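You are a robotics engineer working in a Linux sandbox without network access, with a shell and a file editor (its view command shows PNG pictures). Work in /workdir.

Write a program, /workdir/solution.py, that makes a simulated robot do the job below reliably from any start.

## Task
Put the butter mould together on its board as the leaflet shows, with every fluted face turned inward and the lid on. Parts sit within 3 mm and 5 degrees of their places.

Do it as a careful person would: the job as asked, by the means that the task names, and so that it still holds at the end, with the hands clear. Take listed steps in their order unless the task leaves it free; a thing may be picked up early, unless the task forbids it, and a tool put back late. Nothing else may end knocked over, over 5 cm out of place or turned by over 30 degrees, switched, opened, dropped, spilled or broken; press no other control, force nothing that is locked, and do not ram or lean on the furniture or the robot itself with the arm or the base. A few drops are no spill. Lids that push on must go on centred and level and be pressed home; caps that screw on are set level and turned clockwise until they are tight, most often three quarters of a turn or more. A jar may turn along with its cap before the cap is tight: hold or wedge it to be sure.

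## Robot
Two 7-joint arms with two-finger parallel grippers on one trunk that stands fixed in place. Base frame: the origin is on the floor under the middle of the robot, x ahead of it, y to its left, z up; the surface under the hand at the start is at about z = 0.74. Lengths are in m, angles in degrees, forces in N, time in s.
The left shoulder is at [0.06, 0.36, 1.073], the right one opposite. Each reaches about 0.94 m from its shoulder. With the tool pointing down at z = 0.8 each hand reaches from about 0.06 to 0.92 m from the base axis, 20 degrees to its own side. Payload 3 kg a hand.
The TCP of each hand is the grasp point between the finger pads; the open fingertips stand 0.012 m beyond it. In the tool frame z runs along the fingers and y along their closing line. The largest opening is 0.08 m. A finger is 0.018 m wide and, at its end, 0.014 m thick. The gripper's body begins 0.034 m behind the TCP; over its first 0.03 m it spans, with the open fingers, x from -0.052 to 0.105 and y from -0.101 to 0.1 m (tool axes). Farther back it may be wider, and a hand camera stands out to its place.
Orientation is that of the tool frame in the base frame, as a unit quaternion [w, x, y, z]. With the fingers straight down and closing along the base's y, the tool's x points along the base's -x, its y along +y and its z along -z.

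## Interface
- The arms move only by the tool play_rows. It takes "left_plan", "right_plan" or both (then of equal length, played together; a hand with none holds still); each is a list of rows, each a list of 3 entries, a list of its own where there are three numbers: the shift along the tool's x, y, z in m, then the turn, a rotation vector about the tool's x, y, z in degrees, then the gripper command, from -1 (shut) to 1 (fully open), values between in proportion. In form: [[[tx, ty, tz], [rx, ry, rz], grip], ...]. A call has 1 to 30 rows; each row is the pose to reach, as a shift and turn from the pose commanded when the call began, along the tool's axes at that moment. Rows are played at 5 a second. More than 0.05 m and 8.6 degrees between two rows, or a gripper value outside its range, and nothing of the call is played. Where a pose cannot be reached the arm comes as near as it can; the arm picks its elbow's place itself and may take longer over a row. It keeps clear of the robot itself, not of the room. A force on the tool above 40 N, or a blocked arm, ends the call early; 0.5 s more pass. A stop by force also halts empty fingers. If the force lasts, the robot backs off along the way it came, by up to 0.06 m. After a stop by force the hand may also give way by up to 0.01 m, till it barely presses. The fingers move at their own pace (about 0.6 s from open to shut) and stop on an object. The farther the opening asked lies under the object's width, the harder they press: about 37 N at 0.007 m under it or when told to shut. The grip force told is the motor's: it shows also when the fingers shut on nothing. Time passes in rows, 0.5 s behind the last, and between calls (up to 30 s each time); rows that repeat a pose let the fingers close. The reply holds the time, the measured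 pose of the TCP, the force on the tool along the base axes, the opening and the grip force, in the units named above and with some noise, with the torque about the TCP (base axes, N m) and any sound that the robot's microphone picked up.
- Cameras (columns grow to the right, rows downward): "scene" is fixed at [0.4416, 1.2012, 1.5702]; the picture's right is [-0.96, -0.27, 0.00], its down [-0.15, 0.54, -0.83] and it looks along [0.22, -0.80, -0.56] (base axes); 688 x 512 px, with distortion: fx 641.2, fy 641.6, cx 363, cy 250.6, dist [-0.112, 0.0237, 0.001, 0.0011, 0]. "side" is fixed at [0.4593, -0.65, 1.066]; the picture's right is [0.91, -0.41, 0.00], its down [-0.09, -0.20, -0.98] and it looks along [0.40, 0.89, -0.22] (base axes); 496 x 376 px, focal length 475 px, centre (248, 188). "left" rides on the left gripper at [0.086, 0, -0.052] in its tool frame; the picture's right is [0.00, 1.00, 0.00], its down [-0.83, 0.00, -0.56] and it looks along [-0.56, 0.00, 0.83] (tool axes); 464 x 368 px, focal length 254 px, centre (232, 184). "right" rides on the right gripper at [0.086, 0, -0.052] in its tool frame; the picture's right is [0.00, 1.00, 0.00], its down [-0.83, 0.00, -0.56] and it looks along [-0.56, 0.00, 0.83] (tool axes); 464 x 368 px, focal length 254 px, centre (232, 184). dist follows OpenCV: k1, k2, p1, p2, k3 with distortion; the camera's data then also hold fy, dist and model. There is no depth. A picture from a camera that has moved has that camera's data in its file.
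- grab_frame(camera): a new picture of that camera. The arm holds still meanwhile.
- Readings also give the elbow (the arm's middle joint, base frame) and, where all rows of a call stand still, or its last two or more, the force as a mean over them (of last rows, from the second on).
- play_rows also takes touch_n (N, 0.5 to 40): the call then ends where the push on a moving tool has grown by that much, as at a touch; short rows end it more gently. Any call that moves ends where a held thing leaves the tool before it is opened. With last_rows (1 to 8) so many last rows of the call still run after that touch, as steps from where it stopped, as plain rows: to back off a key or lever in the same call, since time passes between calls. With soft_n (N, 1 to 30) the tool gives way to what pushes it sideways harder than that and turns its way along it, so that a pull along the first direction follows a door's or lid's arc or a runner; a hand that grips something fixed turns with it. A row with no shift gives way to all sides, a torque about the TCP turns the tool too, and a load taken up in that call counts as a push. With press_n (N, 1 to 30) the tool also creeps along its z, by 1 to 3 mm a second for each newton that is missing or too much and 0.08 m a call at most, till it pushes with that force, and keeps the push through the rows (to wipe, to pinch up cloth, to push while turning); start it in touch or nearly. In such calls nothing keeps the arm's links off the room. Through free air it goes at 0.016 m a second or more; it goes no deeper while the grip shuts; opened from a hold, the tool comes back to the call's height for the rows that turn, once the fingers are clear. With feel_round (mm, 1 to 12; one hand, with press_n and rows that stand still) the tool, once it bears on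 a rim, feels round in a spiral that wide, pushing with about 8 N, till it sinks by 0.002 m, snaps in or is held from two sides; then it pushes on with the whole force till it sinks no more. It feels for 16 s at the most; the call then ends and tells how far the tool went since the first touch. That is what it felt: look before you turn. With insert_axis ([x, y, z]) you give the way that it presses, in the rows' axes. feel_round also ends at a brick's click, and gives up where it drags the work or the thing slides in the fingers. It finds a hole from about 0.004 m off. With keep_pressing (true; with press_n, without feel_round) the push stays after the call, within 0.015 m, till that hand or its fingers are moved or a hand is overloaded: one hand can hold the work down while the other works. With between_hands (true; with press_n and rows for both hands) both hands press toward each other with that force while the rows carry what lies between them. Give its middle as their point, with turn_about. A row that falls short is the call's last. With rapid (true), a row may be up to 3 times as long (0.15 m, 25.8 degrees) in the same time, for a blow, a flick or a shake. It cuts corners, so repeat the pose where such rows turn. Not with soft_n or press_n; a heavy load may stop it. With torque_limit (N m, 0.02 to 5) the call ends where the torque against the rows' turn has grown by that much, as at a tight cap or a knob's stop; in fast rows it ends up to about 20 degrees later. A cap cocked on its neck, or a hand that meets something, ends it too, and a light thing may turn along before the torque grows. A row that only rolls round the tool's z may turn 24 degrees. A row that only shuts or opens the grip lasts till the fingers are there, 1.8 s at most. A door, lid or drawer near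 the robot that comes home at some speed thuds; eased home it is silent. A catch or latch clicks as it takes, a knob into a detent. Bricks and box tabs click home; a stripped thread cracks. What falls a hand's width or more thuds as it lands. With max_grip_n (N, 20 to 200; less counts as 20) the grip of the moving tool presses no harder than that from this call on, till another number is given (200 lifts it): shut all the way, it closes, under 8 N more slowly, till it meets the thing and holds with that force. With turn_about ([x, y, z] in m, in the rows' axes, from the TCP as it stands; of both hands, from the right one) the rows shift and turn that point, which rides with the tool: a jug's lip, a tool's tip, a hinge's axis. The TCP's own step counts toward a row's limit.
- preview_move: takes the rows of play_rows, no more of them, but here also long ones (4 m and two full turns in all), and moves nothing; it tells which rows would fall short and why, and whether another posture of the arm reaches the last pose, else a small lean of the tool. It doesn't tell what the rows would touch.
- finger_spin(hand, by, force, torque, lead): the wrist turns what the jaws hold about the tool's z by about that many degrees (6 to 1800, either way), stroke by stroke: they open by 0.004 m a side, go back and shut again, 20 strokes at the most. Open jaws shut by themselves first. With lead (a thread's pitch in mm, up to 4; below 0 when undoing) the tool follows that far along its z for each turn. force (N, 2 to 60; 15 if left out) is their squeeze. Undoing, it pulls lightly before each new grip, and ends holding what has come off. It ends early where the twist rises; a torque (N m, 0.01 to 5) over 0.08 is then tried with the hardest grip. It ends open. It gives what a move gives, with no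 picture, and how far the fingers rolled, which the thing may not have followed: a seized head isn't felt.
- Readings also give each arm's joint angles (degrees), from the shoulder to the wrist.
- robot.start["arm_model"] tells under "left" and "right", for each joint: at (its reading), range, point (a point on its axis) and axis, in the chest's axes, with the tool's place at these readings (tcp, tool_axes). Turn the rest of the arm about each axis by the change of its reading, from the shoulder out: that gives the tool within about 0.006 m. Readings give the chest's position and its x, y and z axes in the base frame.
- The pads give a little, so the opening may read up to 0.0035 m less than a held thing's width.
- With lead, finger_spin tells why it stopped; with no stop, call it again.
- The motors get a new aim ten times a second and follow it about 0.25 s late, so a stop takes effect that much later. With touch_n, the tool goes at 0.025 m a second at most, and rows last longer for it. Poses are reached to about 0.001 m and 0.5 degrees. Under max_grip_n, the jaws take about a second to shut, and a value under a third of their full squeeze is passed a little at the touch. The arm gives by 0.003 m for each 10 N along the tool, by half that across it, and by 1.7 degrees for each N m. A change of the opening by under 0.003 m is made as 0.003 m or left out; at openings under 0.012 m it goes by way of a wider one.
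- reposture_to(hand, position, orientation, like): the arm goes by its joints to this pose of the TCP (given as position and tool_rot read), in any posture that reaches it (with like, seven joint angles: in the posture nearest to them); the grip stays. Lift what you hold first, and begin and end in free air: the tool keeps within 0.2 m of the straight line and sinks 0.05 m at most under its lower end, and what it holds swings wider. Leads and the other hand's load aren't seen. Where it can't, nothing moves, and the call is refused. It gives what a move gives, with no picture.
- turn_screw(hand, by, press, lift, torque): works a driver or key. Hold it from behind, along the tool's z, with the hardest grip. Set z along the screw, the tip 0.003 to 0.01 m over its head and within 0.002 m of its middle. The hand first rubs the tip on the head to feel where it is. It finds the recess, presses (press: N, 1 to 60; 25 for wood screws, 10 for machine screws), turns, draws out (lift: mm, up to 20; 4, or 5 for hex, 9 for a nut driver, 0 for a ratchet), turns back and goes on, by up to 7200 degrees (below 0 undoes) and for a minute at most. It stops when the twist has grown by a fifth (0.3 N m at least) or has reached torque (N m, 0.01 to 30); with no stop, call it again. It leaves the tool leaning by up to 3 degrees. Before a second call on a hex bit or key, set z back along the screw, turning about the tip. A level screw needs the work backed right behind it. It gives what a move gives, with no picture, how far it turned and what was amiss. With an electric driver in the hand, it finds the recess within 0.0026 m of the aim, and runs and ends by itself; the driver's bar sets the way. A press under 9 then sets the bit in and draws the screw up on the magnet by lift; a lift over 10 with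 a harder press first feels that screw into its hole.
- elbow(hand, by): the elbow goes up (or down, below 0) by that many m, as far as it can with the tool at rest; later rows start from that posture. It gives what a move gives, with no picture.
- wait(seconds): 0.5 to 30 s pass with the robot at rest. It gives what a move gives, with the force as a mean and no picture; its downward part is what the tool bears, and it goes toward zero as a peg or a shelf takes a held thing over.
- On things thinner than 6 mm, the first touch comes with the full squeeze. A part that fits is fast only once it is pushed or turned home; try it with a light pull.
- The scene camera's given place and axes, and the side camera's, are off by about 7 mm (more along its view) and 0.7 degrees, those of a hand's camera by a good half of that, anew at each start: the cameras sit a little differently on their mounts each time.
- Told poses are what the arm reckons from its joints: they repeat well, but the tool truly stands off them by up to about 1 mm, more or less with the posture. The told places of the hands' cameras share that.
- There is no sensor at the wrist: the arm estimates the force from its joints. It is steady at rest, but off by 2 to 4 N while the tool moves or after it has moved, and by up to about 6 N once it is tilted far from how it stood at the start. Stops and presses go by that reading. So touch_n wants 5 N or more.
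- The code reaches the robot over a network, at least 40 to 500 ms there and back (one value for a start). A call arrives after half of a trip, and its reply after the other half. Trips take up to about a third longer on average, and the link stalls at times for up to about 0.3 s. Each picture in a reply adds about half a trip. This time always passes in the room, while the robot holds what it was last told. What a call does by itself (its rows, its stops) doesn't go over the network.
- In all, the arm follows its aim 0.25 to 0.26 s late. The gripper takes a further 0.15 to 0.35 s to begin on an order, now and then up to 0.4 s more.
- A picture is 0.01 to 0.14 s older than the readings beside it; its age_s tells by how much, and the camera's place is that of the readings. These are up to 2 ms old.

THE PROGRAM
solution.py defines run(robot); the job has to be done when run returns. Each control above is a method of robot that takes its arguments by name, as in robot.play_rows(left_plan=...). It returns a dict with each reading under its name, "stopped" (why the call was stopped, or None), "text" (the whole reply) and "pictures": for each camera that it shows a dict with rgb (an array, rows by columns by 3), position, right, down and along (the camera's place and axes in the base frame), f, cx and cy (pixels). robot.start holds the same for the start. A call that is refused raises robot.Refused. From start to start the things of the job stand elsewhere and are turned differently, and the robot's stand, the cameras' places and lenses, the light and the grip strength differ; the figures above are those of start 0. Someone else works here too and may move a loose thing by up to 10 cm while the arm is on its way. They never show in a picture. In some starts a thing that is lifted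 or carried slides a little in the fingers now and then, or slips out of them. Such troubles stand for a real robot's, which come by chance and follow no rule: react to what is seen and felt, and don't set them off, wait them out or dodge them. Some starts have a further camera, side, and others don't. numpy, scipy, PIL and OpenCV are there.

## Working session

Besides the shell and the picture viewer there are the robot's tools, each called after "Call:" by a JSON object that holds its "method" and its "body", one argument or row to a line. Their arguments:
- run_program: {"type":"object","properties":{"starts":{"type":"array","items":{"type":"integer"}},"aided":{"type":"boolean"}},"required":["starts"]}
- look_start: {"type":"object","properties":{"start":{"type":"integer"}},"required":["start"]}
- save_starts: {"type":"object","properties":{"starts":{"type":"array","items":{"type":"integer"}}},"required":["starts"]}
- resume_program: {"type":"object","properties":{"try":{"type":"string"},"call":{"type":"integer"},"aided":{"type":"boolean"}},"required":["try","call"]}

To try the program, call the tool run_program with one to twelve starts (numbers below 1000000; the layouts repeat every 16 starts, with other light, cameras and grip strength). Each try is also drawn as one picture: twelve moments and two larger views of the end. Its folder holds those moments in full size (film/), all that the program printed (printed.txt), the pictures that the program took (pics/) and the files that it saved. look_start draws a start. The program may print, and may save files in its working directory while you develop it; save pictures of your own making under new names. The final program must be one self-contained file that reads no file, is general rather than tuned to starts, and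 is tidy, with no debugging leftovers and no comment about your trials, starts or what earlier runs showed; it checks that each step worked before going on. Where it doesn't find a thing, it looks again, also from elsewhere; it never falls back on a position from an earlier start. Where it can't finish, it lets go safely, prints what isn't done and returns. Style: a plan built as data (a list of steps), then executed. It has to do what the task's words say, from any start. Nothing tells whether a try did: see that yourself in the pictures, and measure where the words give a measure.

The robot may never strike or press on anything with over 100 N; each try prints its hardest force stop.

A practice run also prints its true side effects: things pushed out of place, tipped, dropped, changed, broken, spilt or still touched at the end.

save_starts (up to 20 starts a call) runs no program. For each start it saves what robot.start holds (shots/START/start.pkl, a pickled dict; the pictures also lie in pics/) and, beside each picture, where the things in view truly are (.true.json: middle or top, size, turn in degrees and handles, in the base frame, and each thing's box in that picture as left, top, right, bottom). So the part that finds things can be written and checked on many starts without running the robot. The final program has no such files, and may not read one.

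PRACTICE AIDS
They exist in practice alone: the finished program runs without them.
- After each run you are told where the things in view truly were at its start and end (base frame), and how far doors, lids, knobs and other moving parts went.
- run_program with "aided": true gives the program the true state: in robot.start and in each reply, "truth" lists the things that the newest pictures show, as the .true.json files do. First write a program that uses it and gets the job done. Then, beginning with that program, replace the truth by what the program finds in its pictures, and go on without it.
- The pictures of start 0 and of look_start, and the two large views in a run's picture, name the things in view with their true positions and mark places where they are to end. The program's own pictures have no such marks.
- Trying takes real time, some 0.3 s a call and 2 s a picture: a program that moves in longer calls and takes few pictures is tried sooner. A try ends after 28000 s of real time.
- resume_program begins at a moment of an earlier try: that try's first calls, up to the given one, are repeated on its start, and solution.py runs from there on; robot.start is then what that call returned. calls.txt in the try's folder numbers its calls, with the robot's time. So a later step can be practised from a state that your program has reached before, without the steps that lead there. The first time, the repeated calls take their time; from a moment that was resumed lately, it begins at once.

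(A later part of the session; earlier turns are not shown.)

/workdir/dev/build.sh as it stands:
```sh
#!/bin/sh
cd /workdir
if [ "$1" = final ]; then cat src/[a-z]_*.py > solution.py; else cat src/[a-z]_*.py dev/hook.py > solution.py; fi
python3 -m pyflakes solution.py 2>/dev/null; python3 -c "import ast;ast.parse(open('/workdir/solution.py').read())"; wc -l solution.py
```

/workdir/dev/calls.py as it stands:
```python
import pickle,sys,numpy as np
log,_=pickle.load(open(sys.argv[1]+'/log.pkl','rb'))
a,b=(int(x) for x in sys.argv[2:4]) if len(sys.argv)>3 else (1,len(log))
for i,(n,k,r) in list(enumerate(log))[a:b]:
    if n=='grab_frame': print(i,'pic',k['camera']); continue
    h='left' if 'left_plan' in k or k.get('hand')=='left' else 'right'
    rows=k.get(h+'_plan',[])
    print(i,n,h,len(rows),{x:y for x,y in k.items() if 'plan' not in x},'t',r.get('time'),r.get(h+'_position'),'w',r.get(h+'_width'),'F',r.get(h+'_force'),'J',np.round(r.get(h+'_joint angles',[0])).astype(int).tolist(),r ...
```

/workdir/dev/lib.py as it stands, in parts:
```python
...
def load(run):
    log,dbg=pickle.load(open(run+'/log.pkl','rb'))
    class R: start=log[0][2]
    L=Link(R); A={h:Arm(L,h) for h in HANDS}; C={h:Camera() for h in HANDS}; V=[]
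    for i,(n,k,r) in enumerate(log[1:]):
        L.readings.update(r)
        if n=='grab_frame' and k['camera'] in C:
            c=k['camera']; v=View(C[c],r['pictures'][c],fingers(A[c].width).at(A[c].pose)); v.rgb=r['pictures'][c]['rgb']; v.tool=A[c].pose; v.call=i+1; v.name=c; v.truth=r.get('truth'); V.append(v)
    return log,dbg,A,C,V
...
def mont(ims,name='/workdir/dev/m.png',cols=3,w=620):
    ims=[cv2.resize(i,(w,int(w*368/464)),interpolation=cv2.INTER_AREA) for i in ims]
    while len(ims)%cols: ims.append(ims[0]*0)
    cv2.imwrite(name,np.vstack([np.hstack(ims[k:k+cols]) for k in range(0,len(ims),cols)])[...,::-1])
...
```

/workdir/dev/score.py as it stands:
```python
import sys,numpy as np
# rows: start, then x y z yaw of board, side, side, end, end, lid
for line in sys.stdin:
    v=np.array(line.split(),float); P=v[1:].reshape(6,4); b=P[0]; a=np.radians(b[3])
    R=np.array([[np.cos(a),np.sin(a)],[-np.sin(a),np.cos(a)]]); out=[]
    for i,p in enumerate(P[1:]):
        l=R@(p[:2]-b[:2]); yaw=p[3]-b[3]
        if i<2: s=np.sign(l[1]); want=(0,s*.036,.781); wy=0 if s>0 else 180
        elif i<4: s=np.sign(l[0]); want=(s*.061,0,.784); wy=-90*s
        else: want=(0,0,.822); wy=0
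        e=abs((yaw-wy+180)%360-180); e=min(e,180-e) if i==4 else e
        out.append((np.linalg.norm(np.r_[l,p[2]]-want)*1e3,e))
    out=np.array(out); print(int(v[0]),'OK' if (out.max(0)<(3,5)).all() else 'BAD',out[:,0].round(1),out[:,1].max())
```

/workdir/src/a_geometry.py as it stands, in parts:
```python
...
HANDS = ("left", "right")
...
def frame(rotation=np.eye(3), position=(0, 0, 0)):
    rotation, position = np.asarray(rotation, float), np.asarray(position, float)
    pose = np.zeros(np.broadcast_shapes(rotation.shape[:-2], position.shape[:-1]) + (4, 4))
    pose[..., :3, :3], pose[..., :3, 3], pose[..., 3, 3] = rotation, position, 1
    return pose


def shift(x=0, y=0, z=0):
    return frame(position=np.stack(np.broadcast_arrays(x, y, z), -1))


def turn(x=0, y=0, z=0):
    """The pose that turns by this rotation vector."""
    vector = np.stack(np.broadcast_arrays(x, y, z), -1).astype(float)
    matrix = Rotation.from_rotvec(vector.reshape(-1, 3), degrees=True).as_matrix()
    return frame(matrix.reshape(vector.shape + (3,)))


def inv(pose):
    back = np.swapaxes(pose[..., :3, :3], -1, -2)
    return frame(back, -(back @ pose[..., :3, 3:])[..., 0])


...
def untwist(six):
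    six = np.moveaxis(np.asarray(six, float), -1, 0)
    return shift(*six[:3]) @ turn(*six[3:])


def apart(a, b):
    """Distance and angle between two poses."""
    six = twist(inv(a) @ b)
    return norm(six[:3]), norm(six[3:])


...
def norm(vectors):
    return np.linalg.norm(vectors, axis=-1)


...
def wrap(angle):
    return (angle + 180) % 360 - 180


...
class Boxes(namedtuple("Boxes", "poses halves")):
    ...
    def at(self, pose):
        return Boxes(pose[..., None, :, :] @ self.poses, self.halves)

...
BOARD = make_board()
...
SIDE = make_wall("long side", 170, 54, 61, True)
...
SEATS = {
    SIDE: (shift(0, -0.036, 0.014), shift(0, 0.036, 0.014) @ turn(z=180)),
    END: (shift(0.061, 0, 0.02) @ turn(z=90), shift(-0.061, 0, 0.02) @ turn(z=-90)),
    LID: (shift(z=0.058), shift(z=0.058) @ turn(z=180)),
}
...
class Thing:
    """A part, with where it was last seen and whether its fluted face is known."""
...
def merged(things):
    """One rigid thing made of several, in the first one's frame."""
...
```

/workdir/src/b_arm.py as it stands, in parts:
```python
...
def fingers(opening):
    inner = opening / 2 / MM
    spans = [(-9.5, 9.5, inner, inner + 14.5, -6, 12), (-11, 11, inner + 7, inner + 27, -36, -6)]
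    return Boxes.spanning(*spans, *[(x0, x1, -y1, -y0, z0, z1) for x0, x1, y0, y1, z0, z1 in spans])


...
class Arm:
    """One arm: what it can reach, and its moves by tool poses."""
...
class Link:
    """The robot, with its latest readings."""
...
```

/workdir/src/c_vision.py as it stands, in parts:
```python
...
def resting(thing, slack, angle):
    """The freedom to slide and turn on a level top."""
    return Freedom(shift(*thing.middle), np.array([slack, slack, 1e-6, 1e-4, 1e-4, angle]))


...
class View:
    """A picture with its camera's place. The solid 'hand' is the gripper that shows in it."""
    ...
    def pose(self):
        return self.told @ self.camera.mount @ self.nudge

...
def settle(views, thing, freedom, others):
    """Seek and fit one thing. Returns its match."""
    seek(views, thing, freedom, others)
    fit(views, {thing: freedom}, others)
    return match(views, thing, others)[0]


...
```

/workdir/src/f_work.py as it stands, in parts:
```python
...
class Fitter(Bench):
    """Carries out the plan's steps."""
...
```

View /workdir/dev/m.png

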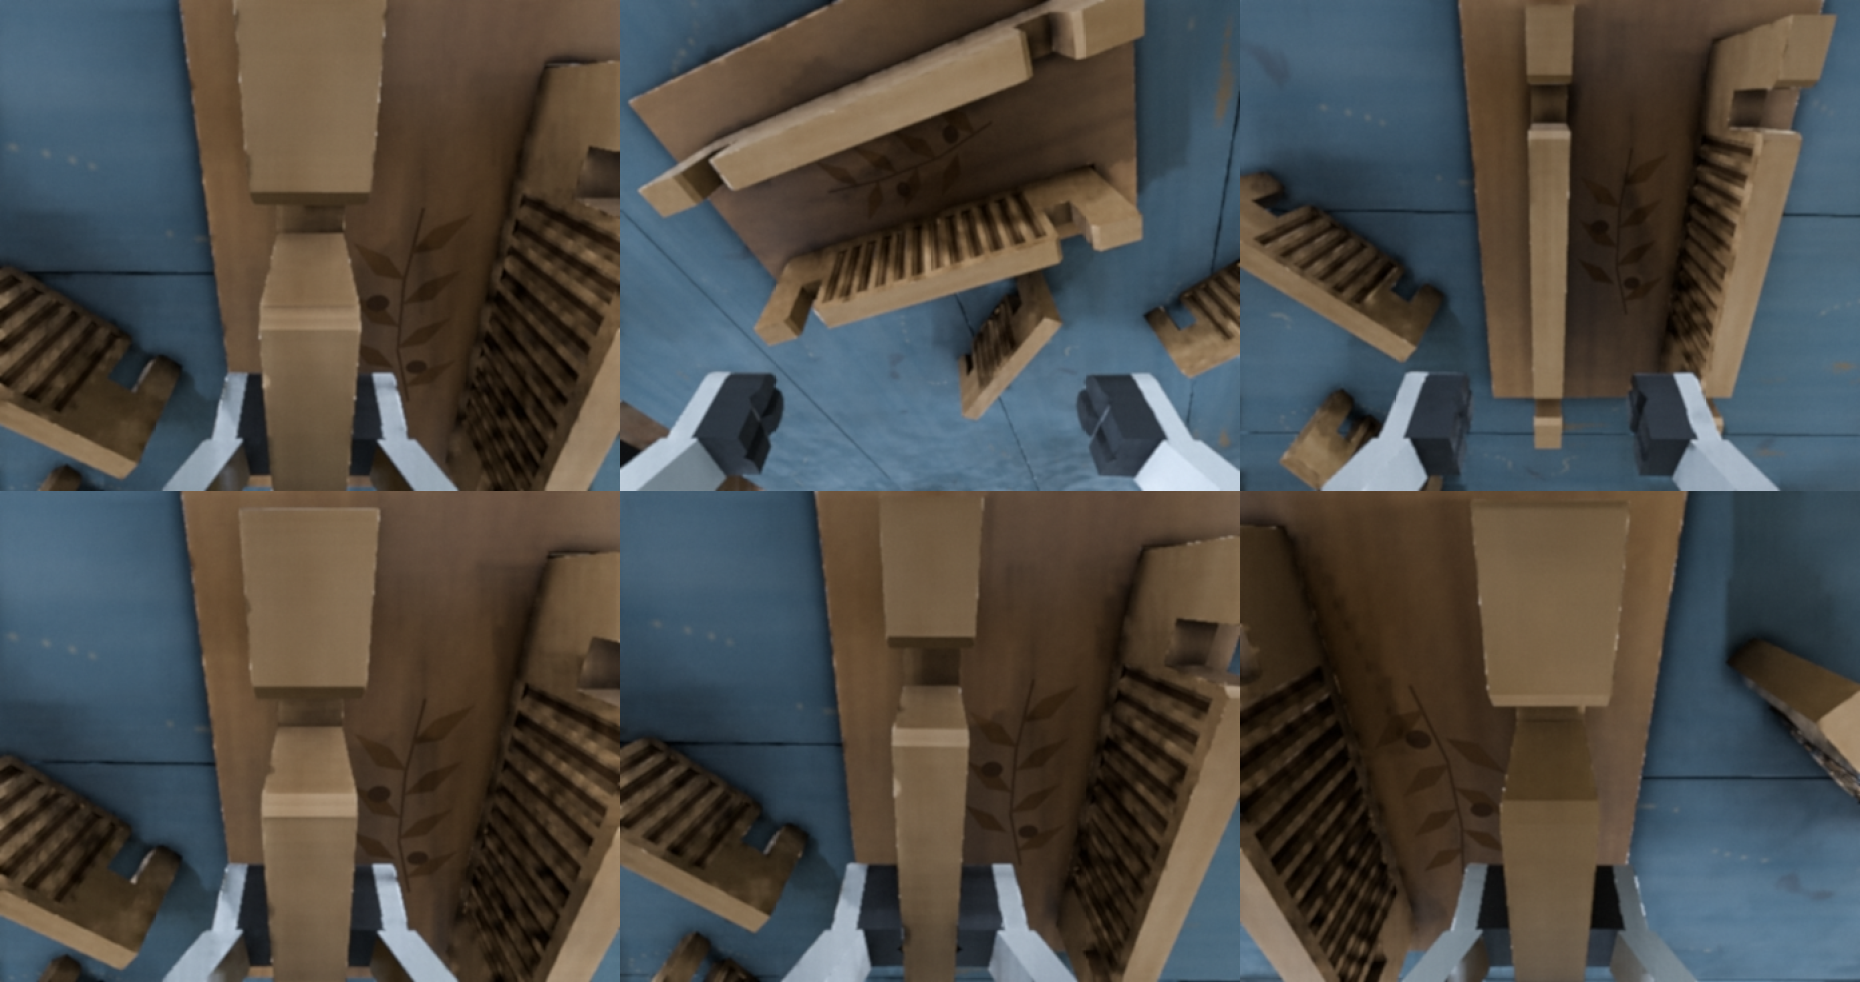

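```bash
cd /workdir; for r in 017 018 019 021 022 024 026 029 030 031 032; do n=$(ls -d runs/${r}_* 2>/dev/null | wc -l); echo "$r n=$n: $(grep -c -E 'does not sit|did not go' runs/${r}_*/printed.txt 2>/dev/null | grep -v ':0' | tr '\n' ' ' | sed 's#runs/##g; s#/printed.txt##g')"; done; python3 - <<'E'
import sys; sys.path.insert(0,'/workdir/dev')
from lib import *
log,S=pickle.load(open('/workdir/runs/032_start128/log.pkl','rb'))
class R: start=log[0][2]
L=Link(R); A={h:Arm(L,h) for h in HANDS}
for i,(n,k,r) in enumerate(log[1:],1):
    if n=='play_rows':
        h='left' if 'left_plan' in k else 'right'; a=A[h]; goal=a.pose@untwist(k[h+'_plan'][-1][0]+k[h+'_plan'][-1][1])
    L.readings.update(r)
    if n=='play_rows' and (38<=i<=52 or 120<=i<=142): print(i,(1e3*(a.pose[:3,3]-goal[:3,3])).round(1),round(apart(a.pose,goal)[1],2),a.pose[:3,3].round(4),a.pose[:3,2].round(2))
E
```

```text
017 n=12: 
018 n=10: 018_start66:1 
019 n=1: 0 
021 n=12: 021_start72:1 
022 n=1: 0 
024 n=1: 0 
026 n=12: 026_start89:1 026_start93:1 026_start95:1 
029 n=12: 
030 n=12: 
031 n=1: 0 
032 n=12: 032_start128:3 
38 [ 0.  -0.4  0.1] 0.45 [ 0.745 -0.087  0.84 ] [ 0.37 -0.1  -0.92]
40 [-0.6  0.3 -0.2] 0.33 [ 0.77  -0.093  0.774] [ 0.36 -0.11 -0.93]
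42 [0.5 0.2 0. ] 0.48 [ 0.771 -0.093  0.774] [ 0.36 -0.1  -0.93]
43 [-0.2  0.5  0.1] 0.1 [ 0.771 -0.093  0.79 ] [ 0.36 -0.1  -0.93]
44 [-0.4 -0.3 -0.7] 0.18 [ 0.756 -0.017  0.859] [ 0.2  -0.07 -0.98]
46 [ 0.3 -0.1 -0. ] 0.24 [0.728 0.138 0.84 ] [-0.12 -0.01 -0.99]
48 [-0.7 -0.1  0.2] 0.12 [0.723 0.162 0.813] [-0.17 -0.   -0.98]
50 [ 0.3  0.4 -0.1] 0.23 [0.724 0.167 0.804] [-0.14 -0.17 -0.98]
51 [-0.1 -0.3  3.5] 0.14 [0.722 0.163 0.791] [-0.18 -0.   -0.98]
52 [0.  0.1 0. ] 0.0 [0.722 0.163 0.791] [-0.18 -0.   -0.98]
120 [ 1.6 -0.1  0.5] 0.52 [0.576 0.271 0.92 ] [ 0.06 -0.03 -1.  ]
121 [-1.  -0.1 -0.7] 0.31 [0.548 0.099 0.846] [ 0.07 -0.05 -1.  ]
123 [0.5 0.4 0.6] 0.18 [0.559 0.095 0.778] [ 0.08 -0.05 -1.  ]
125 [ 0.3  0.2 -0.2] 0.24 [0.555 0.097 0.777] [ 0.08 -0.05 -1.  ]
127 [0.1 0.  0.1] 0.0 [0.555 0.097 0.777] [ 0.08 -0.05 -1.  ]
128 [-0.7 -0.5 -0.4] 0.0 [0.555 0.097 0.792] [ 0.08 -0.05 -1.  ]
129 [0.2 0.6 0. ] 0.09 [0.616 0.121 0.81 ] [ 0.08 -0.03 -1.  ]
131 [-0.3 -1.  -0.2] 0.2 [0.731 0.164 0.813] [ 0.09  0.   -1.  ]
133 [1.1 0.6 0.3] 0.32 [0.734 0.17  0.805] [ 0.12 -0.17 -0.98]
134 [-1.2  2.1  4.2] 2.45 [0.729 0.168 0.792] [ 0.09 -0.04 -0.99]
135 [-0.4  0.1  3.8] 0.46 [0.73  0.166 0.791] [ 0.09  0.01 -1.  ]
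136 [-0.2  0.3  3.8] 0.26 [0.73  0.166 0.791] [ 0.09 -0.   -1.  ]
137 [ 0.7 -0.1 -4.1] 0.16 [0.731 0.166 0.809] [ 0.09 -0.01 -1.  ]
138 [-0.  -0.1  0.2] 0.38 [0.731 0.165 0.813] [ 0.09  0.01 -1.  ]
140 [-0.1  0.1 -0. ] 0.29 [0.731 0.17  0.805] [ 0.12 -0.17 -0.98]
141 [-0.4  0.5  4.1] 1.13 [0.729 0.167 0.792] [ 0.09 -0.02 -1.  ]
142 [-0.5  0.1  4. ] 0.5 [0.729 0.167 0.791] [ 0.09 -0.   -1.  ]
```

```bash
cd /workdir; dev/build.sh final; python3 dev/lint.py; grep -n -i -E "truth|pickle|open\(|import os|print\(" solution.py; md5sum solution.py; cp solution.py dev/final_v2.py
```

```text
1601 solution.py
1585:            print(f"Looking again: {trouble}.")
1599:        print(f"The hands are not back at rest: {trouble}.")
1601:        print(f"Not done: {step.task}.")
cd7a6514d96665184631c5b69f54b9ac  solution.py
```

Call:
{"method": "run_program", "body": {
  "starts": [132,133,134,135,136,137,138,139,140,141,142,143]
}}

```text
start 132: the program ran to its end; ended at 305 s after 117 calls; force stops 0; side effects: none; picture: runs/033_start132/film.png
truly, at the start (base frame, m): mould board middle [0.711, 0.145, 0.75], turned -135.0 degrees; long mould side middle [0.656, 0.407, 0.767], turned -114.0 degrees; long mould side middle [0.801, -0.107, 0.767], turned 84.0 degrees; short mould end middle [0.593, -0.105, 0.764], turned 59.0 degrees; short mould end middle [0.895, 0.165, 0.764], turned 105.0 degrees; mould lid middle [0.84, 0.372, 0.764], turned 10.0 degrees
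truly, at the end (base frame, m): mould board middle [0.71, 0.144, 0.75], turned -135.0 degrees; long mould side middle [0.736, 0.118, 0.781], turned -135.0 degrees; long mould side middle [0.684, 0.169, 0.781], turned 45.0 degrees; short mould end middle [0.668, 0.1, 0.784], turned 135.0 degrees; short mould end middle [0.753, 0.187, 0.784], turned -45.0 degrees; mould lid middle [0.711, 0.143, 0.822], turned 46.0 degrees; seal middle [0.71, -0.78, 0.747], turned -90.0 degrees

start 133: the program ran to its end; ended at 636 s after 227 calls; force stops 0; side effects: none; picture: runs/033_start133/film.png
truly, at the start (base frame, m): mould board middle [0.707, 0.062, 0.75], turned -176.0 degrees; long mould side middle [0.68, 0.238, 0.767], turned -110.0 degrees; long mould side middle [0.757, -0.129, 0.767], turned 50.0 degrees; short mould end middle [0.609, -0.12, 0.764], turned 124.0 degrees; short mould end middle [0.9, 0.1, 0.764], turned 38.0 degrees; mould lid middle [0.793, 0.382, 0.764], turned -85.0 degrees
truly, at the end (base frame, m): mould board middle [0.705, 0.061, 0.75], turned -176.0 degrees; long mould side middle [0.707, 0.025, 0.781], turned -176.0 degrees; long mould side middle [0.702, 0.097, 0.781], turned 4.0 degrees; short mould end middle [0.766, 0.065, 0.784], turned -86.0 degrees; short mould end middle [0.644, 0.056, 0.784], turned 94.0 degrees; mould lid middle [0.706, 0.061, 0.822], turned -176.0 degrees; seal middle [0.71, -0.88, 0.747], turned -90.0 degrees
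Looking again: the short end slipped out of the right hand.
Looking again: the short end is not seen in the fingers.
Looking again: the short end could not be brought to its place.

start 134: the program ran to its end; ended at 314 s after 123 calls; force stops 0; side effects: none; picture: runs/033_start134/film.png
truly, at the start (base frame, m): mould board middle [0.724, 0.127, 0.75], turned 92.0 degrees; long mould side middle [0.757, 0.403, 0.767], turned -80.0 degrees; long mould side middle [0.789, -0.144, 0.767], turned 118.0 degrees; short mould end middle [0.656, -0.165, 0.764], turned 98.0 degrees; short mould end middle [0.584, 0.117, 0.764], turned -85.0 degrees; mould lid middle [0.884, 0.412, 0.764], turned 89.0 degrees
truly, at the end (base frame, m): mould board middle [0.724, 0.127, 0.75], turned 92.0 degrees; long mould side middle [0.688, 0.125, 0.781], turned 92.0 degrees; long mould side middle [0.76, 0.127, 0.781], turned -88.0 degrees; short mould end middle [0.727, 0.065, 0.784], turned -178.0 degrees; short mould end middle [0.722, 0.187, 0.784], turned 2.0 degrees; mould lid middle [0.725, 0.127, 0.822], turned 92.0 degrees; seal middle [0.71, -0.78, 0.747], turned -90.0 degrees

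start 135: the program ran to its end; ended at 296 s after 125 calls; force stops 0; side effects: none; picture: runs/033_start135/film.png
truly, at the start (base frame, m): mould board middle [0.54, 0.026, 0.75], turned 45.0 degrees; long mould side middle [0.702, 0.123, 0.767], turned -84.0 degrees; long mould side middle [0.857, -0.282, 0.767], turned 53.0 degrees; short mould end middle [0.882, -0.097, 0.764], turned -103.0 degrees; short mould end middle [0.617, 0.309, 0.764], turned 55.0 degrees; mould lid middle [0.81, 0.096, 0.764], turned -78.0 degrees
truly, at the end (base frame, m): mould board middle [0.539, 0.026, 0.75], turned 45.0 degrees; long mould side middle [0.564, 0.0, 0.781], turned -135.0 degrees; long mould side middle [0.513, 0.051, 0.781], turned 45.0 degrees; short mould end middle [0.496, -0.017, 0.784], turned 135.0 degrees; short mould end middle [0.582, 0.069, 0.784], turned -45.0 degrees; mould lid middle [0.539, 0.026, 0.822], turned 46.0 degrees

start 136: the program ran to its end; ended at 372 s after 145 calls; force stops 0; side effects: none; picture: runs/033_start136/film.png
truly, at the start (base frame, m): mould board middle [0.781, 0.048, 0.75], turned -76.0 degrees; long mould side middle [0.673, 0.33, 0.767], turned -74.0 degrees; long mould side middle [0.765, -0.219, 0.767], turned 110.0 degrees; short mould end middle [0.626, -0.058, 0.764], turned -85.0 degrees; short mould end middle [0.829, 0.228, 0.764], turned 11.0 degrees; mould lid middle [0.951, 0.328, 0.764], turned 153.0 degrees
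truly, at the end (base frame, m): mould board middle [0.779, 0.049, 0.75], turned -76.0 degrees; long mould side middle [0.744, 0.04, 0.781], turned 104.0 degrees; long mould side middle [0.814, 0.057, 0.781], turned -76.0 degrees; short mould end middle [0.794, -0.011, 0.784], turned -166.0 degrees; short mould end middle [0.765, 0.108, 0.784], turned 14.0 degrees; mould lid middle [0.779, 0.049, 0.822], turned 104.0 degrees; seal middle [0.71, -0.88, 0.747], turned -90.0 degrees

start 137: the program ran to its end; ended at 399 s after 161 calls; force stops 0; side effects: none; picture: runs/033_start137/film.png
truly, at the start (base frame, m): mould board middle [0.682, 0.093, 0.75], turned -38.0 degrees; long mould side middle [0.656, 0.359, 0.767], turned -118.0 degrees; long mould side middle [0.694, -0.139, 0.767], turned 90.0 degrees; short mould end middle [0.924, 0.132, 0.764], turned -124.0 degrees; short mould end middle [0.765, 0.286, 0.764], turned 88.0 degrees; mould lid middle [0.905, 0.343, 0.764], turned -154.0 degrees
truly, at the end (base frame, m): mould board middle [0.688, 0.059, 0.75], turned -37.0 degrees; long mould side middle [0.667, 0.03, 0.781], turned 144.0 degrees; long mould side middle [0.71, 0.088, 0.781], turned -37.0 degrees; short mould end middle [0.738, 0.023, 0.784], turned -127.0 degrees; short mould end middle [0.639, 0.095, 0.784], turned 54.0 degrees; mould lid middle [0.689, 0.059, 0.822], turned -37.0 degrees; seal middle [0.71, -0.83, 0.747], turned -90.0 degrees
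Looking again: the board is not where it was.

start 138: the program ran to its end; ended at 280 s after 124 calls; force stops 0; side effects: none; picture: runs/033_start138/film.png
truly, at the start (base frame, m): mould board middle [0.767, 0.016, 0.75], turned -93.0 degrees; long mould side middle [0.671, 0.281, 0.767], turned -71.0 degrees; long mould side middle [0.835, -0.212, 0.767], turned 97.0 degrees; short mould end middle [0.783, -0.194, 0.764], turned 102.0 degrees; short mould end middle [0.606, -0.007, 0.764], turned -85.0 degrees; mould lid middle [0.801, 0.207, 0.764], turned -87.0 degrees
truly, at the end (base frame, m): mould board middle [0.765, 0.015, 0.75], turned -93.0 degrees; long mould side middle [0.73, 0.017, 0.781], turned 87.0 degrees; long mould side middle [0.802, 0.013, 0.781], turned -93.0 degrees; short mould end middle [0.763, -0.046, 0.784], turned 177.0 degrees; short mould end middle [0.769, 0.076, 0.784], turned -3.0 degrees; mould lid middle [0.765, 0.015, 0.822], turned -93.0 degrees; seal middle [0.71, -0.88, 0.747], turned -90.0 degrees

start 139: the program ran to its end; ended at 317 s after 117 calls; force stops 0; side effects: none; picture: runs/033_start139/film.png
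truly, at the start (base frame, m): mould board middle [0.657, 0.071, 0.75], turned -33.0 degrees; long mould side middle [0.631, 0.309, 0.767], turned -91.0 degrees; long mould side middle [0.819, -0.244, 0.767], turned 62.0 degrees; short mould end middle [0.658, -0.193, 0.764], turned -94.0 degrees; short mould end middle [0.707, 0.321, 0.764], turned 117.0 degrees; mould lid middle [0.936, 0.233, 0.764], turned 164.0 degrees; leaflet middle [0.997, -0.054, 0.873], turned -90.0 degrees
truly, at the end (base frame, m): mould board middle [0.657, 0.072, 0.75], turned -33.0 degrees; long mould side middle [0.677, 0.102, 0.781], turned -33.0 degrees; long mould side middle [0.638, 0.041, 0.781], turned 147.0 degrees; short mould end middle [0.606, 0.105, 0.784], turned 57.0 degrees; short mould end middle [0.708, 0.038, 0.784], turned -123.0 degrees; mould lid middle [0.657, 0.071, 0.822], turned 147.0 degrees; seal middle [0.71, -0.88, 0.747], turned -90.0 degrees

start 140: the program ran to its end; ended at 566 s after 210 calls; force stops 0; side effects: none; picture: runs/033_start140/film.png
truly, at the start (base frame, m): mould board middle [0.807, -0.06, 0.75], turned -52.0 degrees; long mould side middle [0.627, 0.207, 0.767], turned -82.0 degrees; long mould side middle [0.8, -0.285, 0.767], turned 118.0 degrees; short mould end middle [0.561, -0.036, 0.764], turned -149.0 degrees; short mould end middle [0.715, 0.254, 0.764], turned -79.0 degrees; mould lid middle [0.924, 0.246, 0.764], turned 118.0 degrees
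truly, at the end (base frame, m): mould board middle [0.803, -0.06, 0.75], turned -52.0 degrees; long mould side middle [0.832, -0.038, 0.781], turned -52.0 degrees; long mould side middle [0.776, -0.082, 0.781], turned 128.0 degrees; short mould end middle [0.767, -0.012, 0.784], turned 38.0 degrees; short mould end middle [0.842, -0.108, 0.784], turned -142.0 degrees; mould lid middle [0.805, -0.06, 0.822], turned 128.0 degrees
Looking again: the short end slipped out of the right hand.
Looking again: the lid is not where it was.
Looking again: the lid is not where it was.

start 141: the program ran to its end; ended at 283 s after 125 calls; force stops 0; side effects: none; picture: runs/033_start141/film.png
truly, at the start (base frame, m): mould board middle [0.587, -0.113, 0.75], turned 76.0 degrees; long mould side middle [0.603, 0.262, 0.767], turned -74.0 degrees; long mould side middle [0.811, -0.224, 0.767], turned 45.0 degrees; short mould end middle [0.768, -0.065, 0.764], turned -18.0 degrees; short mould end middle [0.624, 0.102, 0.764], turned -77.0 degrees; mould lid middle [0.806, 0.322, 0.764], turned -166.0 degrees
truly, at the end (base frame, m): mould board middle [0.584, -0.112, 0.75], turned 76.0 degrees; long mould side middle [0.619, -0.12, 0.781], turned -104.0 degrees; long mould side middle [0.549, -0.103, 0.781], turned 76.0 degrees; short mould end middle [0.599, -0.052, 0.784], turned -14.0 degrees; short mould end middle [0.569, -0.171, 0.784], turned 167.0 degrees; mould lid middle [0.585, -0.111, 0.822], turned -104.0 degrees; seal middle [0.71, -0.88, 0.747], turned -90.0 degrees

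start 142: the program ran to its end; ended at 285 s after 119 calls; force stops 0; side effects: none; picture: runs/033_start142/film.png
truly, at the start (base frame, m): mould board middle [0.603, 0.038, 0.75], turned -55.0 degrees; long mould side middle [0.734, 0.293, 0.767], turned -61.0 degrees; long mould side middle [0.699, -0.214, 0.767], turned 75.0 degrees; short mould end middle [0.88, -0.101, 0.764], turned -63.0 degrees; short mould end middle [0.829, 0.203, 0.764], turned 119.0 degrees; mould lid middle [0.855, 0.348, 0.764], turned 95.0 degrees
truly, at the end (base frame, m): mould board middle [0.601, 0.037, 0.75], turned -55.0 degrees; long mould side middle [0.571, 0.017, 0.781], turned 125.0 degrees; long mould side middle [0.63, 0.058, 0.781], turned -55.0 degrees; short mould end middle [0.636, -0.013, 0.784], turned -145.0 degrees; short mould end middle [0.565, 0.087, 0.784], turned 35.0 degrees; mould lid middle [0.601, 0.039, 0.822], turned 125.0 degrees; seal middle [0.71, -0.88, 0.747], turned -90.0 degrees

start 143: the program ran to its end; ended at 320 s after 122 calls; force stops 0; side effects: none; picture: runs/033_start143/film.png
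truly, at the start (base frame, m): mould board middle [0.656, -0.027, 0.75], turned -11.0 degrees; long mould side middle [0.714, 0.169, 0.767], turned -94.0 degrees; long mould side middle [0.759, -0.283, 0.767], turned 96.0 degrees; short mould end middle [0.892, -0.185, 0.764], turned 128.0 degrees; short mould end middle [0.588, 0.194, 0.764], turned 166.0 degrees; mould lid middle [0.817, 0.299, 0.764], turned 53.0 degrees
truly, at the end (base frame, m): mould board middle [0.653, -0.025, 0.75], turned -11.0 degrees; long mould side middle [0.659, 0.011, 0.781], turned -11.0 degrees; long mould side middle [0.646, -0.06, 0.781], turned 169.0 degrees; short mould end middle [0.712, -0.036, 0.784], turned -101.0 degrees; short mould end middle [0.593, -0.013, 0.784], turned 79.0 degrees; mould lid middle [0.653, -0.024, 0.822], turned 170.0 degrees
```

```bash
cd /workdir; python3 dev/score.py <<'E'
132 .71 .144 .75 -135 .736 .118 .781 -135 .684 .169 .781 45 .668 .1 .784 135 .753 .187 .784 -45 .711 .143 .822 46
133 .705 .061 .75 -176 .707 .025 .781 -176 .702 .097 .781 4 .766 .065 .784 -86 .644 .056 .784 94 .706 .061 .822 -176
134 .724 .127 .75 92 .688 .125 .781 92 .76 .127 .781 -88 .727 .065 .784 -178 .722 .187 .784 2 .725 .127 .822 92
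135 .539 .026 .75 45 .564 0 .781 -135 .513 .051 .781 45 .496 -.017 .784 135 .582 .069 .784 -45 .539 .026 .822 46
136 .779 .049 .75 -76 .744 .04 .781 104 .814 .057 .781 -76 .794 -.011 .784 -166 .765 .108 .784 14 .779 .049 .822 104
137 .688 .059 .75 -37 .667 .03 .781 144 .71 .088 .781 -37 .738 .023 .784 -127 .639 .095 .784 54 .689 .059 .822 -37
138 .765 .015 .75 -93 .73 .017 .781 87 .802 .013 .781 -93 .763 -.046 .784 177 .769 .076 .784 -3 .765 .015 .822 -93
139 .657 .072 .75 -33 .677 .102 .781 -33 .638 .041 .781 147 .606 .105 .784 57 .708 .038 .784 -123 .657 .071 .822 147
140 .803 -.06 .75 -52 .832 -.038 .781 -52 .776 -.082 .781 128 .767 -.012 .784 38 .842 -.108 .784 -142 .805 -.06 .822 128
141 .584 -.112 .75 76 .619 -.12 .781 -104 .549 -.103 .781 76 .599 -.052 .784 -14 .569 -.171 .784 167 .585 -.111 .822 -104
142 .601 .037 .75 -55 .571 .017 .781 125 .63 .058 .781 -55 .636 -.013 .784 -145 .565 .087 .784 35 .601 .039 .822 125
143 .653 -.025 .75 -11 .659 .011 .781 -11 .646 -.06 .781 169 .712 -.036 .784 -101 .593 -.013 .784 79 .653 -.024 .822 170
E
ls runs/033_start137/pics/*.png | xargs -n1 basename | tr '\n' ' '
```

```text
132 OK [0.8 0.7 1.4 0.2 1.4] 1.0
133 OK [0.5 0.5 0.3 0.8 1. ] 0.0
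134 OK [0.7 1.3 1.4 1.  1. ] 0.0
135 OK [0.7 0.7 0.2 0.2 0. ] 1.0
136 OK [0.3 0.7 0.8 0.8 0. ] 0.0
137 OK [0.7 0.4 1.5 0.8 1. ] 1.0
138 OK [1.  1.1 1.2 0.8 0. ] 0.0
139 OK [0.4 1.  0.3 0.8 1. ] 0.0
140 OK [0.7 1.4 1.6 1.4 2. ] 0.0
141 OK [0.7 0.3 0.8 0.3 1.4] 1.0
142 OK [0.8 0.6 0.  1.  2. ] 0.0
143 OK [1.1 0.4 1.1 0.4 1. ] 1.0
000_left.png 000_right.png 000_scene.png 000_side.png 004_left.png 006_left.png 011_left.png 015_right.png 018_right.png 022_right.png 025_right.png 030_left.png 032_left.png 038_left.png 040_left.png 050_left.png 057_right.png 059_right.png 065_right.png 067_right.png 070_right.png 079_right.png 085_left.png 087_left.png 092_left.png 094_left.png 096_left.png 106_left.png 110_left.png 112_left.png 114_left.png 121_left.png 123_left.png 125_left.png 136_left.png 138_left.png 141_left.png 145_right.png 147_right.png 151_right.png 156_left.png 158_left.png 163_left.png 165_left.png 167_left.png 175_left.png 178_left.png 180_left.png 185_left.png 187_left.png 189_left.png 196_left.png 
```

View /workdir/runs/033_start137/film.png

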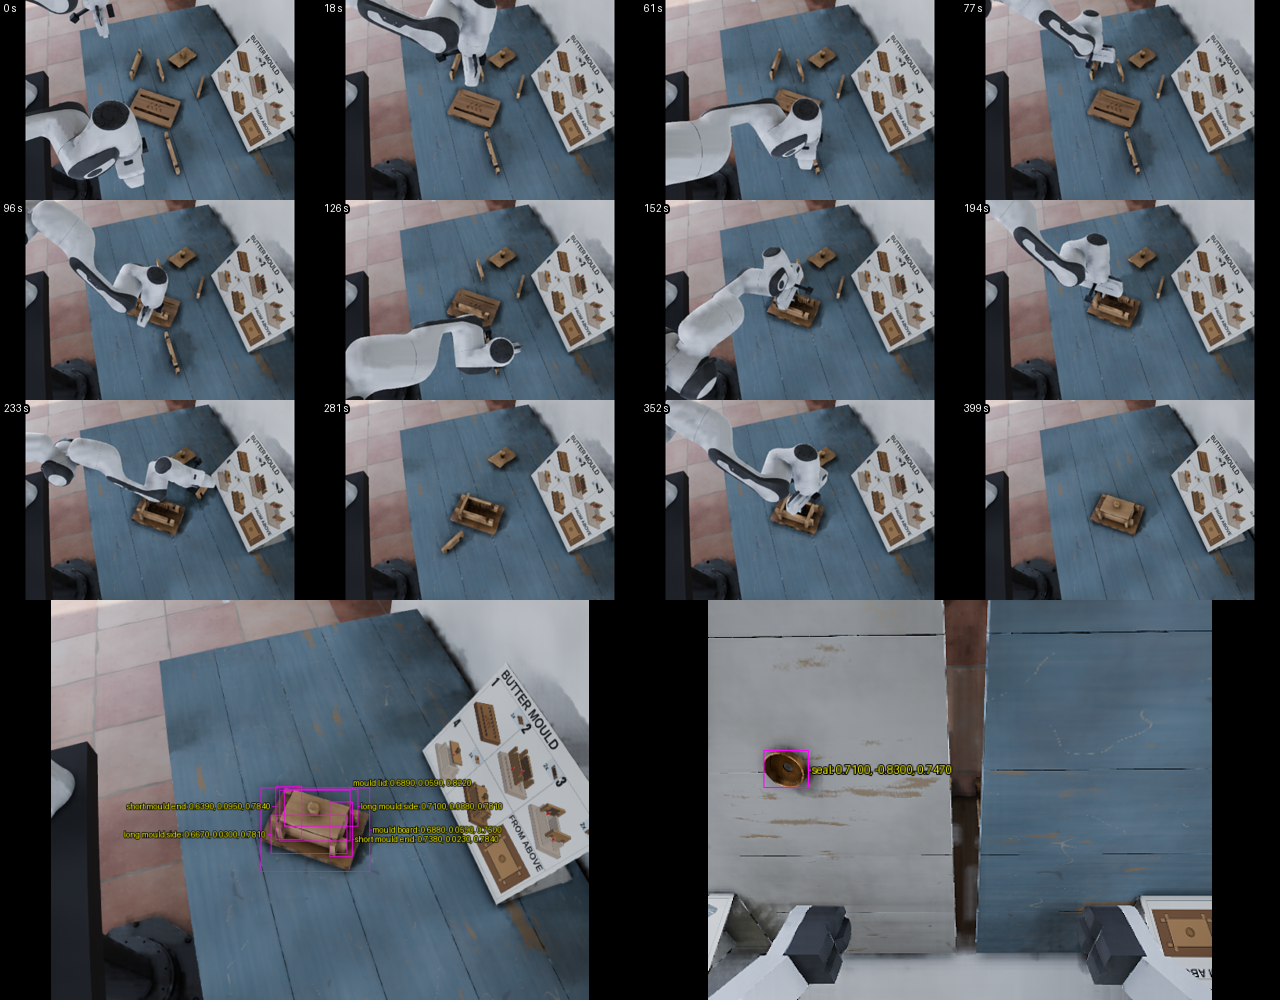

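```bash
cd /workdir; cat > dev/t137.py <<'E'
import sys; sys.path.insert(0,'/workdir/dev')
from lib import *
d='/workdir/runs/033_start137/pics/'
log,S=pickle.load(open('/workdir/runs/032_start121/log.pkl','rb'))
class R: start=log[0][2]
F=Fitter(R); A={a.name:a for a in F.arms}
CT=frame(np.array([(0,1,0),(-.8265,0,-.563),(-.563,0,.8265)]).T,(0.086,0,-0.052))
ims=[]
for name in '079_right 094_left 096_left 106_left 110_left 112_left 114_left 121_left 123_left 125_left 136_left 138_left'.split():
    p=json.load(open(d+name+'.json')); p['rgb']=cv2.imread(d+name+'.png')[...,::-1].copy()
    tool=frame(np.stack([p['right'],p['down'],p['along']],1),p['position'])@inv(CT)
    v=View(A[name[4:]].camera,p,fingers(.04).at(tool)); v.camera.tones=[-.45]
    out=[]
    for x,y in ((.682,.093),(.685,.076),(.688,.059)):
        B=shift(x,y,.74)@turn(z=-37.5); m=merged([Thing(BOARD,B),*[Thing(SIDE,B@s) for s in SEATS[SIDE]]])
        q=settle([v],m,resting(m,.004,1),[]); out.append((round(q,2),m.pose[:2,3].round(3).tolist()))
    print(name,tool[:3,3].round(3),tool[:3,2].round(2),max(out)); ims.append(p['rgb'])
mont(ims[2:11],cols=3,w=420)
E
OMP_NUM_THREADS=1 python3 dev/t137.py; sed -n '78,112p' runs/033_start137/calls.txt | tr '\n' ';' | sed 's/play_rows/p/g; s/grab_frame/PIC/g'
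```

```text
079_right [0.689 0.113 0.877] [ 0.01  0.01 -1.  ] (np.float64(0.31), [0.679, 0.097])
094_left [0.659 0.16  0.861] [-0.09 -0.14 -0.99] (np.float64(0.63), [0.683, 0.093])
096_left [0.631 0.128 0.851] [-0.11 -0.14 -0.98] (np.float64(0.34), [0.682, 0.093])
106_left [0.651 0.127 0.879] [-0.01  0.   -1.  ] (np.float64(0.43), [0.684, 0.093])
110_left [0.876 0.134 0.833] [ 0.66  0.01 -0.75] (np.float64(0.17), [0.684, 0.093])
112_left [0.925 0.134 0.788] [ 0.67  0.01 -0.75] (np.float64(0.0), [0.688, 0.059])
114_left [0.924 0.135 0.784] [ 0.66  0.   -0.75] (np.float64(0.0), [0.688, 0.059])
121_left [0.791 0.08  0.87 ] [ 0.43  0.27 -0.86] (np.float64(0.33), [0.69, 0.063])
123_left [0.768 0.071 0.87 ] [ 0.39  0.32 -0.87] (np.float64(0.39), [0.685, 0.067])
125_left [0.73  0.056 0.863] [ 0.31  0.4  -0.87] (np.float64(0.32), [0.692, 0.06])
136_left [0.7  0.42 1.04] [-0.2   0.18 -0.96] (np.float64(0.4), [0.687, 0.067])
138_left [0.791 0.25  1.041] [ 0.09  0.15 -0.98] (np.float64(0.88), [0.69, 0.063])
78 203.0 s p;79 208.2 s p;80 213.2 s p;81 213.4 s PIC;82 219.7 s p;83 220.9 s p;84 221.1 s PIC;85 225.9 s p;86 226.1 s PIC;87 228.7 s p;88 229.0 s PIC;89 230.6 s p;90 232.7 s p;91 233.9 s p;92 235.0 s p;93 237.8 s p;94 238.1 s PIC;95 240.1 s p;96 240.4 s PIC;97 243.0 s p;98 243.2 s PIC;99 244.7 s p;100 248.7 s p;101 251.6 s p;102 252.9 s p;103 254.7 s p;104 256.4 s p;105 261.6 s p;106 263.4 s p;107 263.6 s PIC;108 268.3 s p;109 268.6 s PIC;110 274.0 s p;111 275.5 s p;112 275.7 s PIC;
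```

View /workdir/dev/m.png

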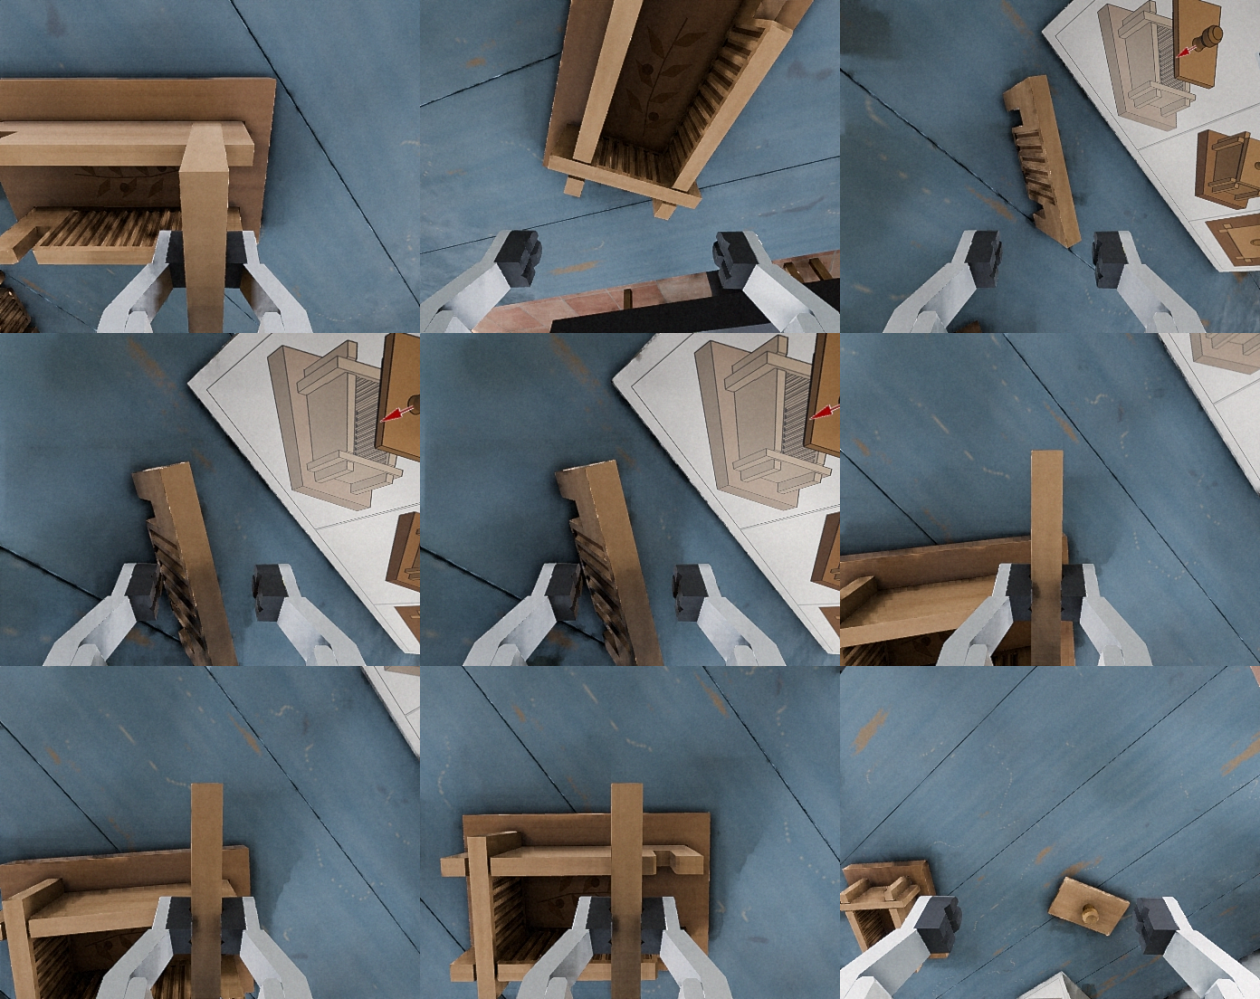

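```bash
cd /workdir; cat > dev/tboard.py <<'E'
import sys; sys.path.insert(0,'/workdir/dev')
from lib import *
# every jump of the board's true place between pictures, with what the hand did meanwhile
for run in sorted(glob.glob('/workdir/runs/0[123]*_start*')):
    if int(run.split('/')[-1][:3])<17 or not os.path.exists(run+'/log.pkl'): continue
    try: log,S=pickle.load(open(run+'/log.pkl','rb'))
    except Exception: continue
    last=None; since=[]
    for i,(n,k,r) in enumerate(log[1:],1):
        if n=='play_rows': since.append('P' if 'press_n' in k else 'T' if 'touch_n' in k else '')
        tr=r.get('truth') if n=='grab_frame' else None
        if not tr: continue
        tr=tr['things'] if isinstance(tr,dict) else tr
        b=[t for t in tr if t['name']=='mould board']
        if not b: continue
        p=np.array(b[0]['centre'][:2])
        if last is not None and norm(p-last[0])>.008 and 'P' not in since: print(run.split('/')[-1],int(run.split('start')[1])%16,last[2],i,((p-last[0])*1e3).round(),round(wrap(b[0]['yaw']-last[1])),''.join(since))
        last=p,b[0]['yaw'],i; since=[]
E
OMP_NUM_THREADS=1 timeout 550 python3 dev/tboard.py
```

```text
018_start67 3 300 307 [ -3. -10.] -2 T
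018_start67 3 350 352 [ -6. -10.] -1 T
018_start67 3 352 359 [-5. -9.] -2 T
018_start67 3 409 416 [-3. -9.] -2 T
018_start67 3 462 464 [ -6. -10.] -2 T
018_start67 3 464 471 [-5. -8.] -2 T
018_start67 3 600 607 [-10. -11.] -4 T
021_start73 9 25 36 [-113.  -62.] 8 TT
021_start81 1 143 155 [-47. -53.] 6 TT
026_start90 10 119 127 [23.  2.] -8 
029_start105 9 163 165 [ 4. -9.] 0 T
```

```bash
cd /workdir; ls runs/033_start137/film; python3 - <<'E'
import cv2,glob,numpy as np
f=sorted(glob.glob('/workdir/runs/033_start137/film/*.png'))
ims=[cv2.imread(f[i]) for i in (7,8,9)]; print(ims[0].shape)
h,w=ims[0].shape[:2]
ims=[cv2.resize(i[int(.15*h):int(.8*h),int(.2*w):int(.85*w)],None,fx=1.3*688/w,fy=1.3*688/w,interpolation=cv2.INTER_CUBIC) for i in ims]
cv2.imwrite('/workdir/dev/m.png',np.hstack(ims))
E
python3 dev/calls.py runs/032_start121 155 168 | cut -c1-140
```

```text
00_0s.png
01_18s.png
02_61s.png
03_77s.png
04_96s.png
05_126s.png
06_152s.png
07_194s.png
08_233s.png
09_281s.png
10_352s.png
11_399s.png
(400, 640, 3)
155 play_rows left 22 {} t 416.9 [0.8749, 0.1321, 0.8392] w 0.042 F [1.7, -2.4, -2.2] J [30, 63, -20, 74, 0, 7, -104]  
156 play_rows left 2 {} t 418.0 [0.8751, 0.132, 0.8343] w 0.042 F [2.4, -2.3, -2.3] J [30, 64, -20, 73, 0, 6, -104]  
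157 pic left
158 play_rows left 18 {'touch_n': 10} t 422.6 [0.9205, 0.1328, 0.7812] w 0.042 F [1.8, -0.8, -2.7] J [22, 86, -18, 38, 0, 18, -103]  
159 pic left
160 play_rows left 4 {} t 425.1 [0.9205, 0.1331, 0.7809] w 0.0115 F [2.0, -0.2, -3.1] J [22, 86, -18, 38, 0, 18, -103]  
161 play_rows left 2 {} t 426.2 [0.9201, 0.1329, 0.7964] w 0.0115 F [1.7, -1.4, -3.0] J [23, 82, -18, 44, -1, 17, -103]  
162 play_rows left 10 {} t 429.0 [0.7892, 0.0779, 0.8707] w 0.0115 F [0.4, -1.1, -1.5] J [47, 54, -30, 80, -5, 36, -93]  
163 pic left
164 play_rows left 4 {} t 431.1 [0.7708, 0.0705, 0.8702] w 0.0115 F [0.1, -0.5, -1.9] J [50, 53, -32, 82, -4, 39, -93]  
165 pic left
166 play_rows left 8 {} t 434.1 [0.7279, 0.0537, 0.8628] w 0.0115 F [1.0, -0.4, -2.1] J [55, 52, -33, 84, -6, 48, -89]  
167 pic left
```

View /workdir/dev/m.png

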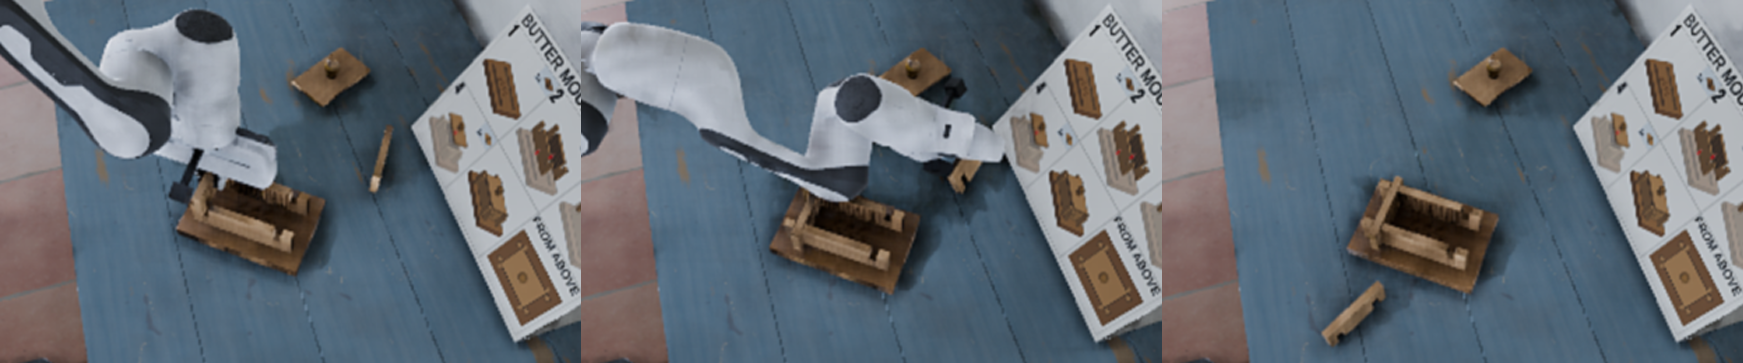

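```bash
cd /workdir; cat > solution.py <<'E'
def run(robot):
    s = robot.start
    print({k: s[k] for k in s if k.startswith('left') and 'rot' not in k}, s.get('stopped'))
    robot.grab_frame(camera='scene')
    try: robot.grab_frame(camera='side')
    except Exception as e: print(e)
E
```

```text
(no output)
```

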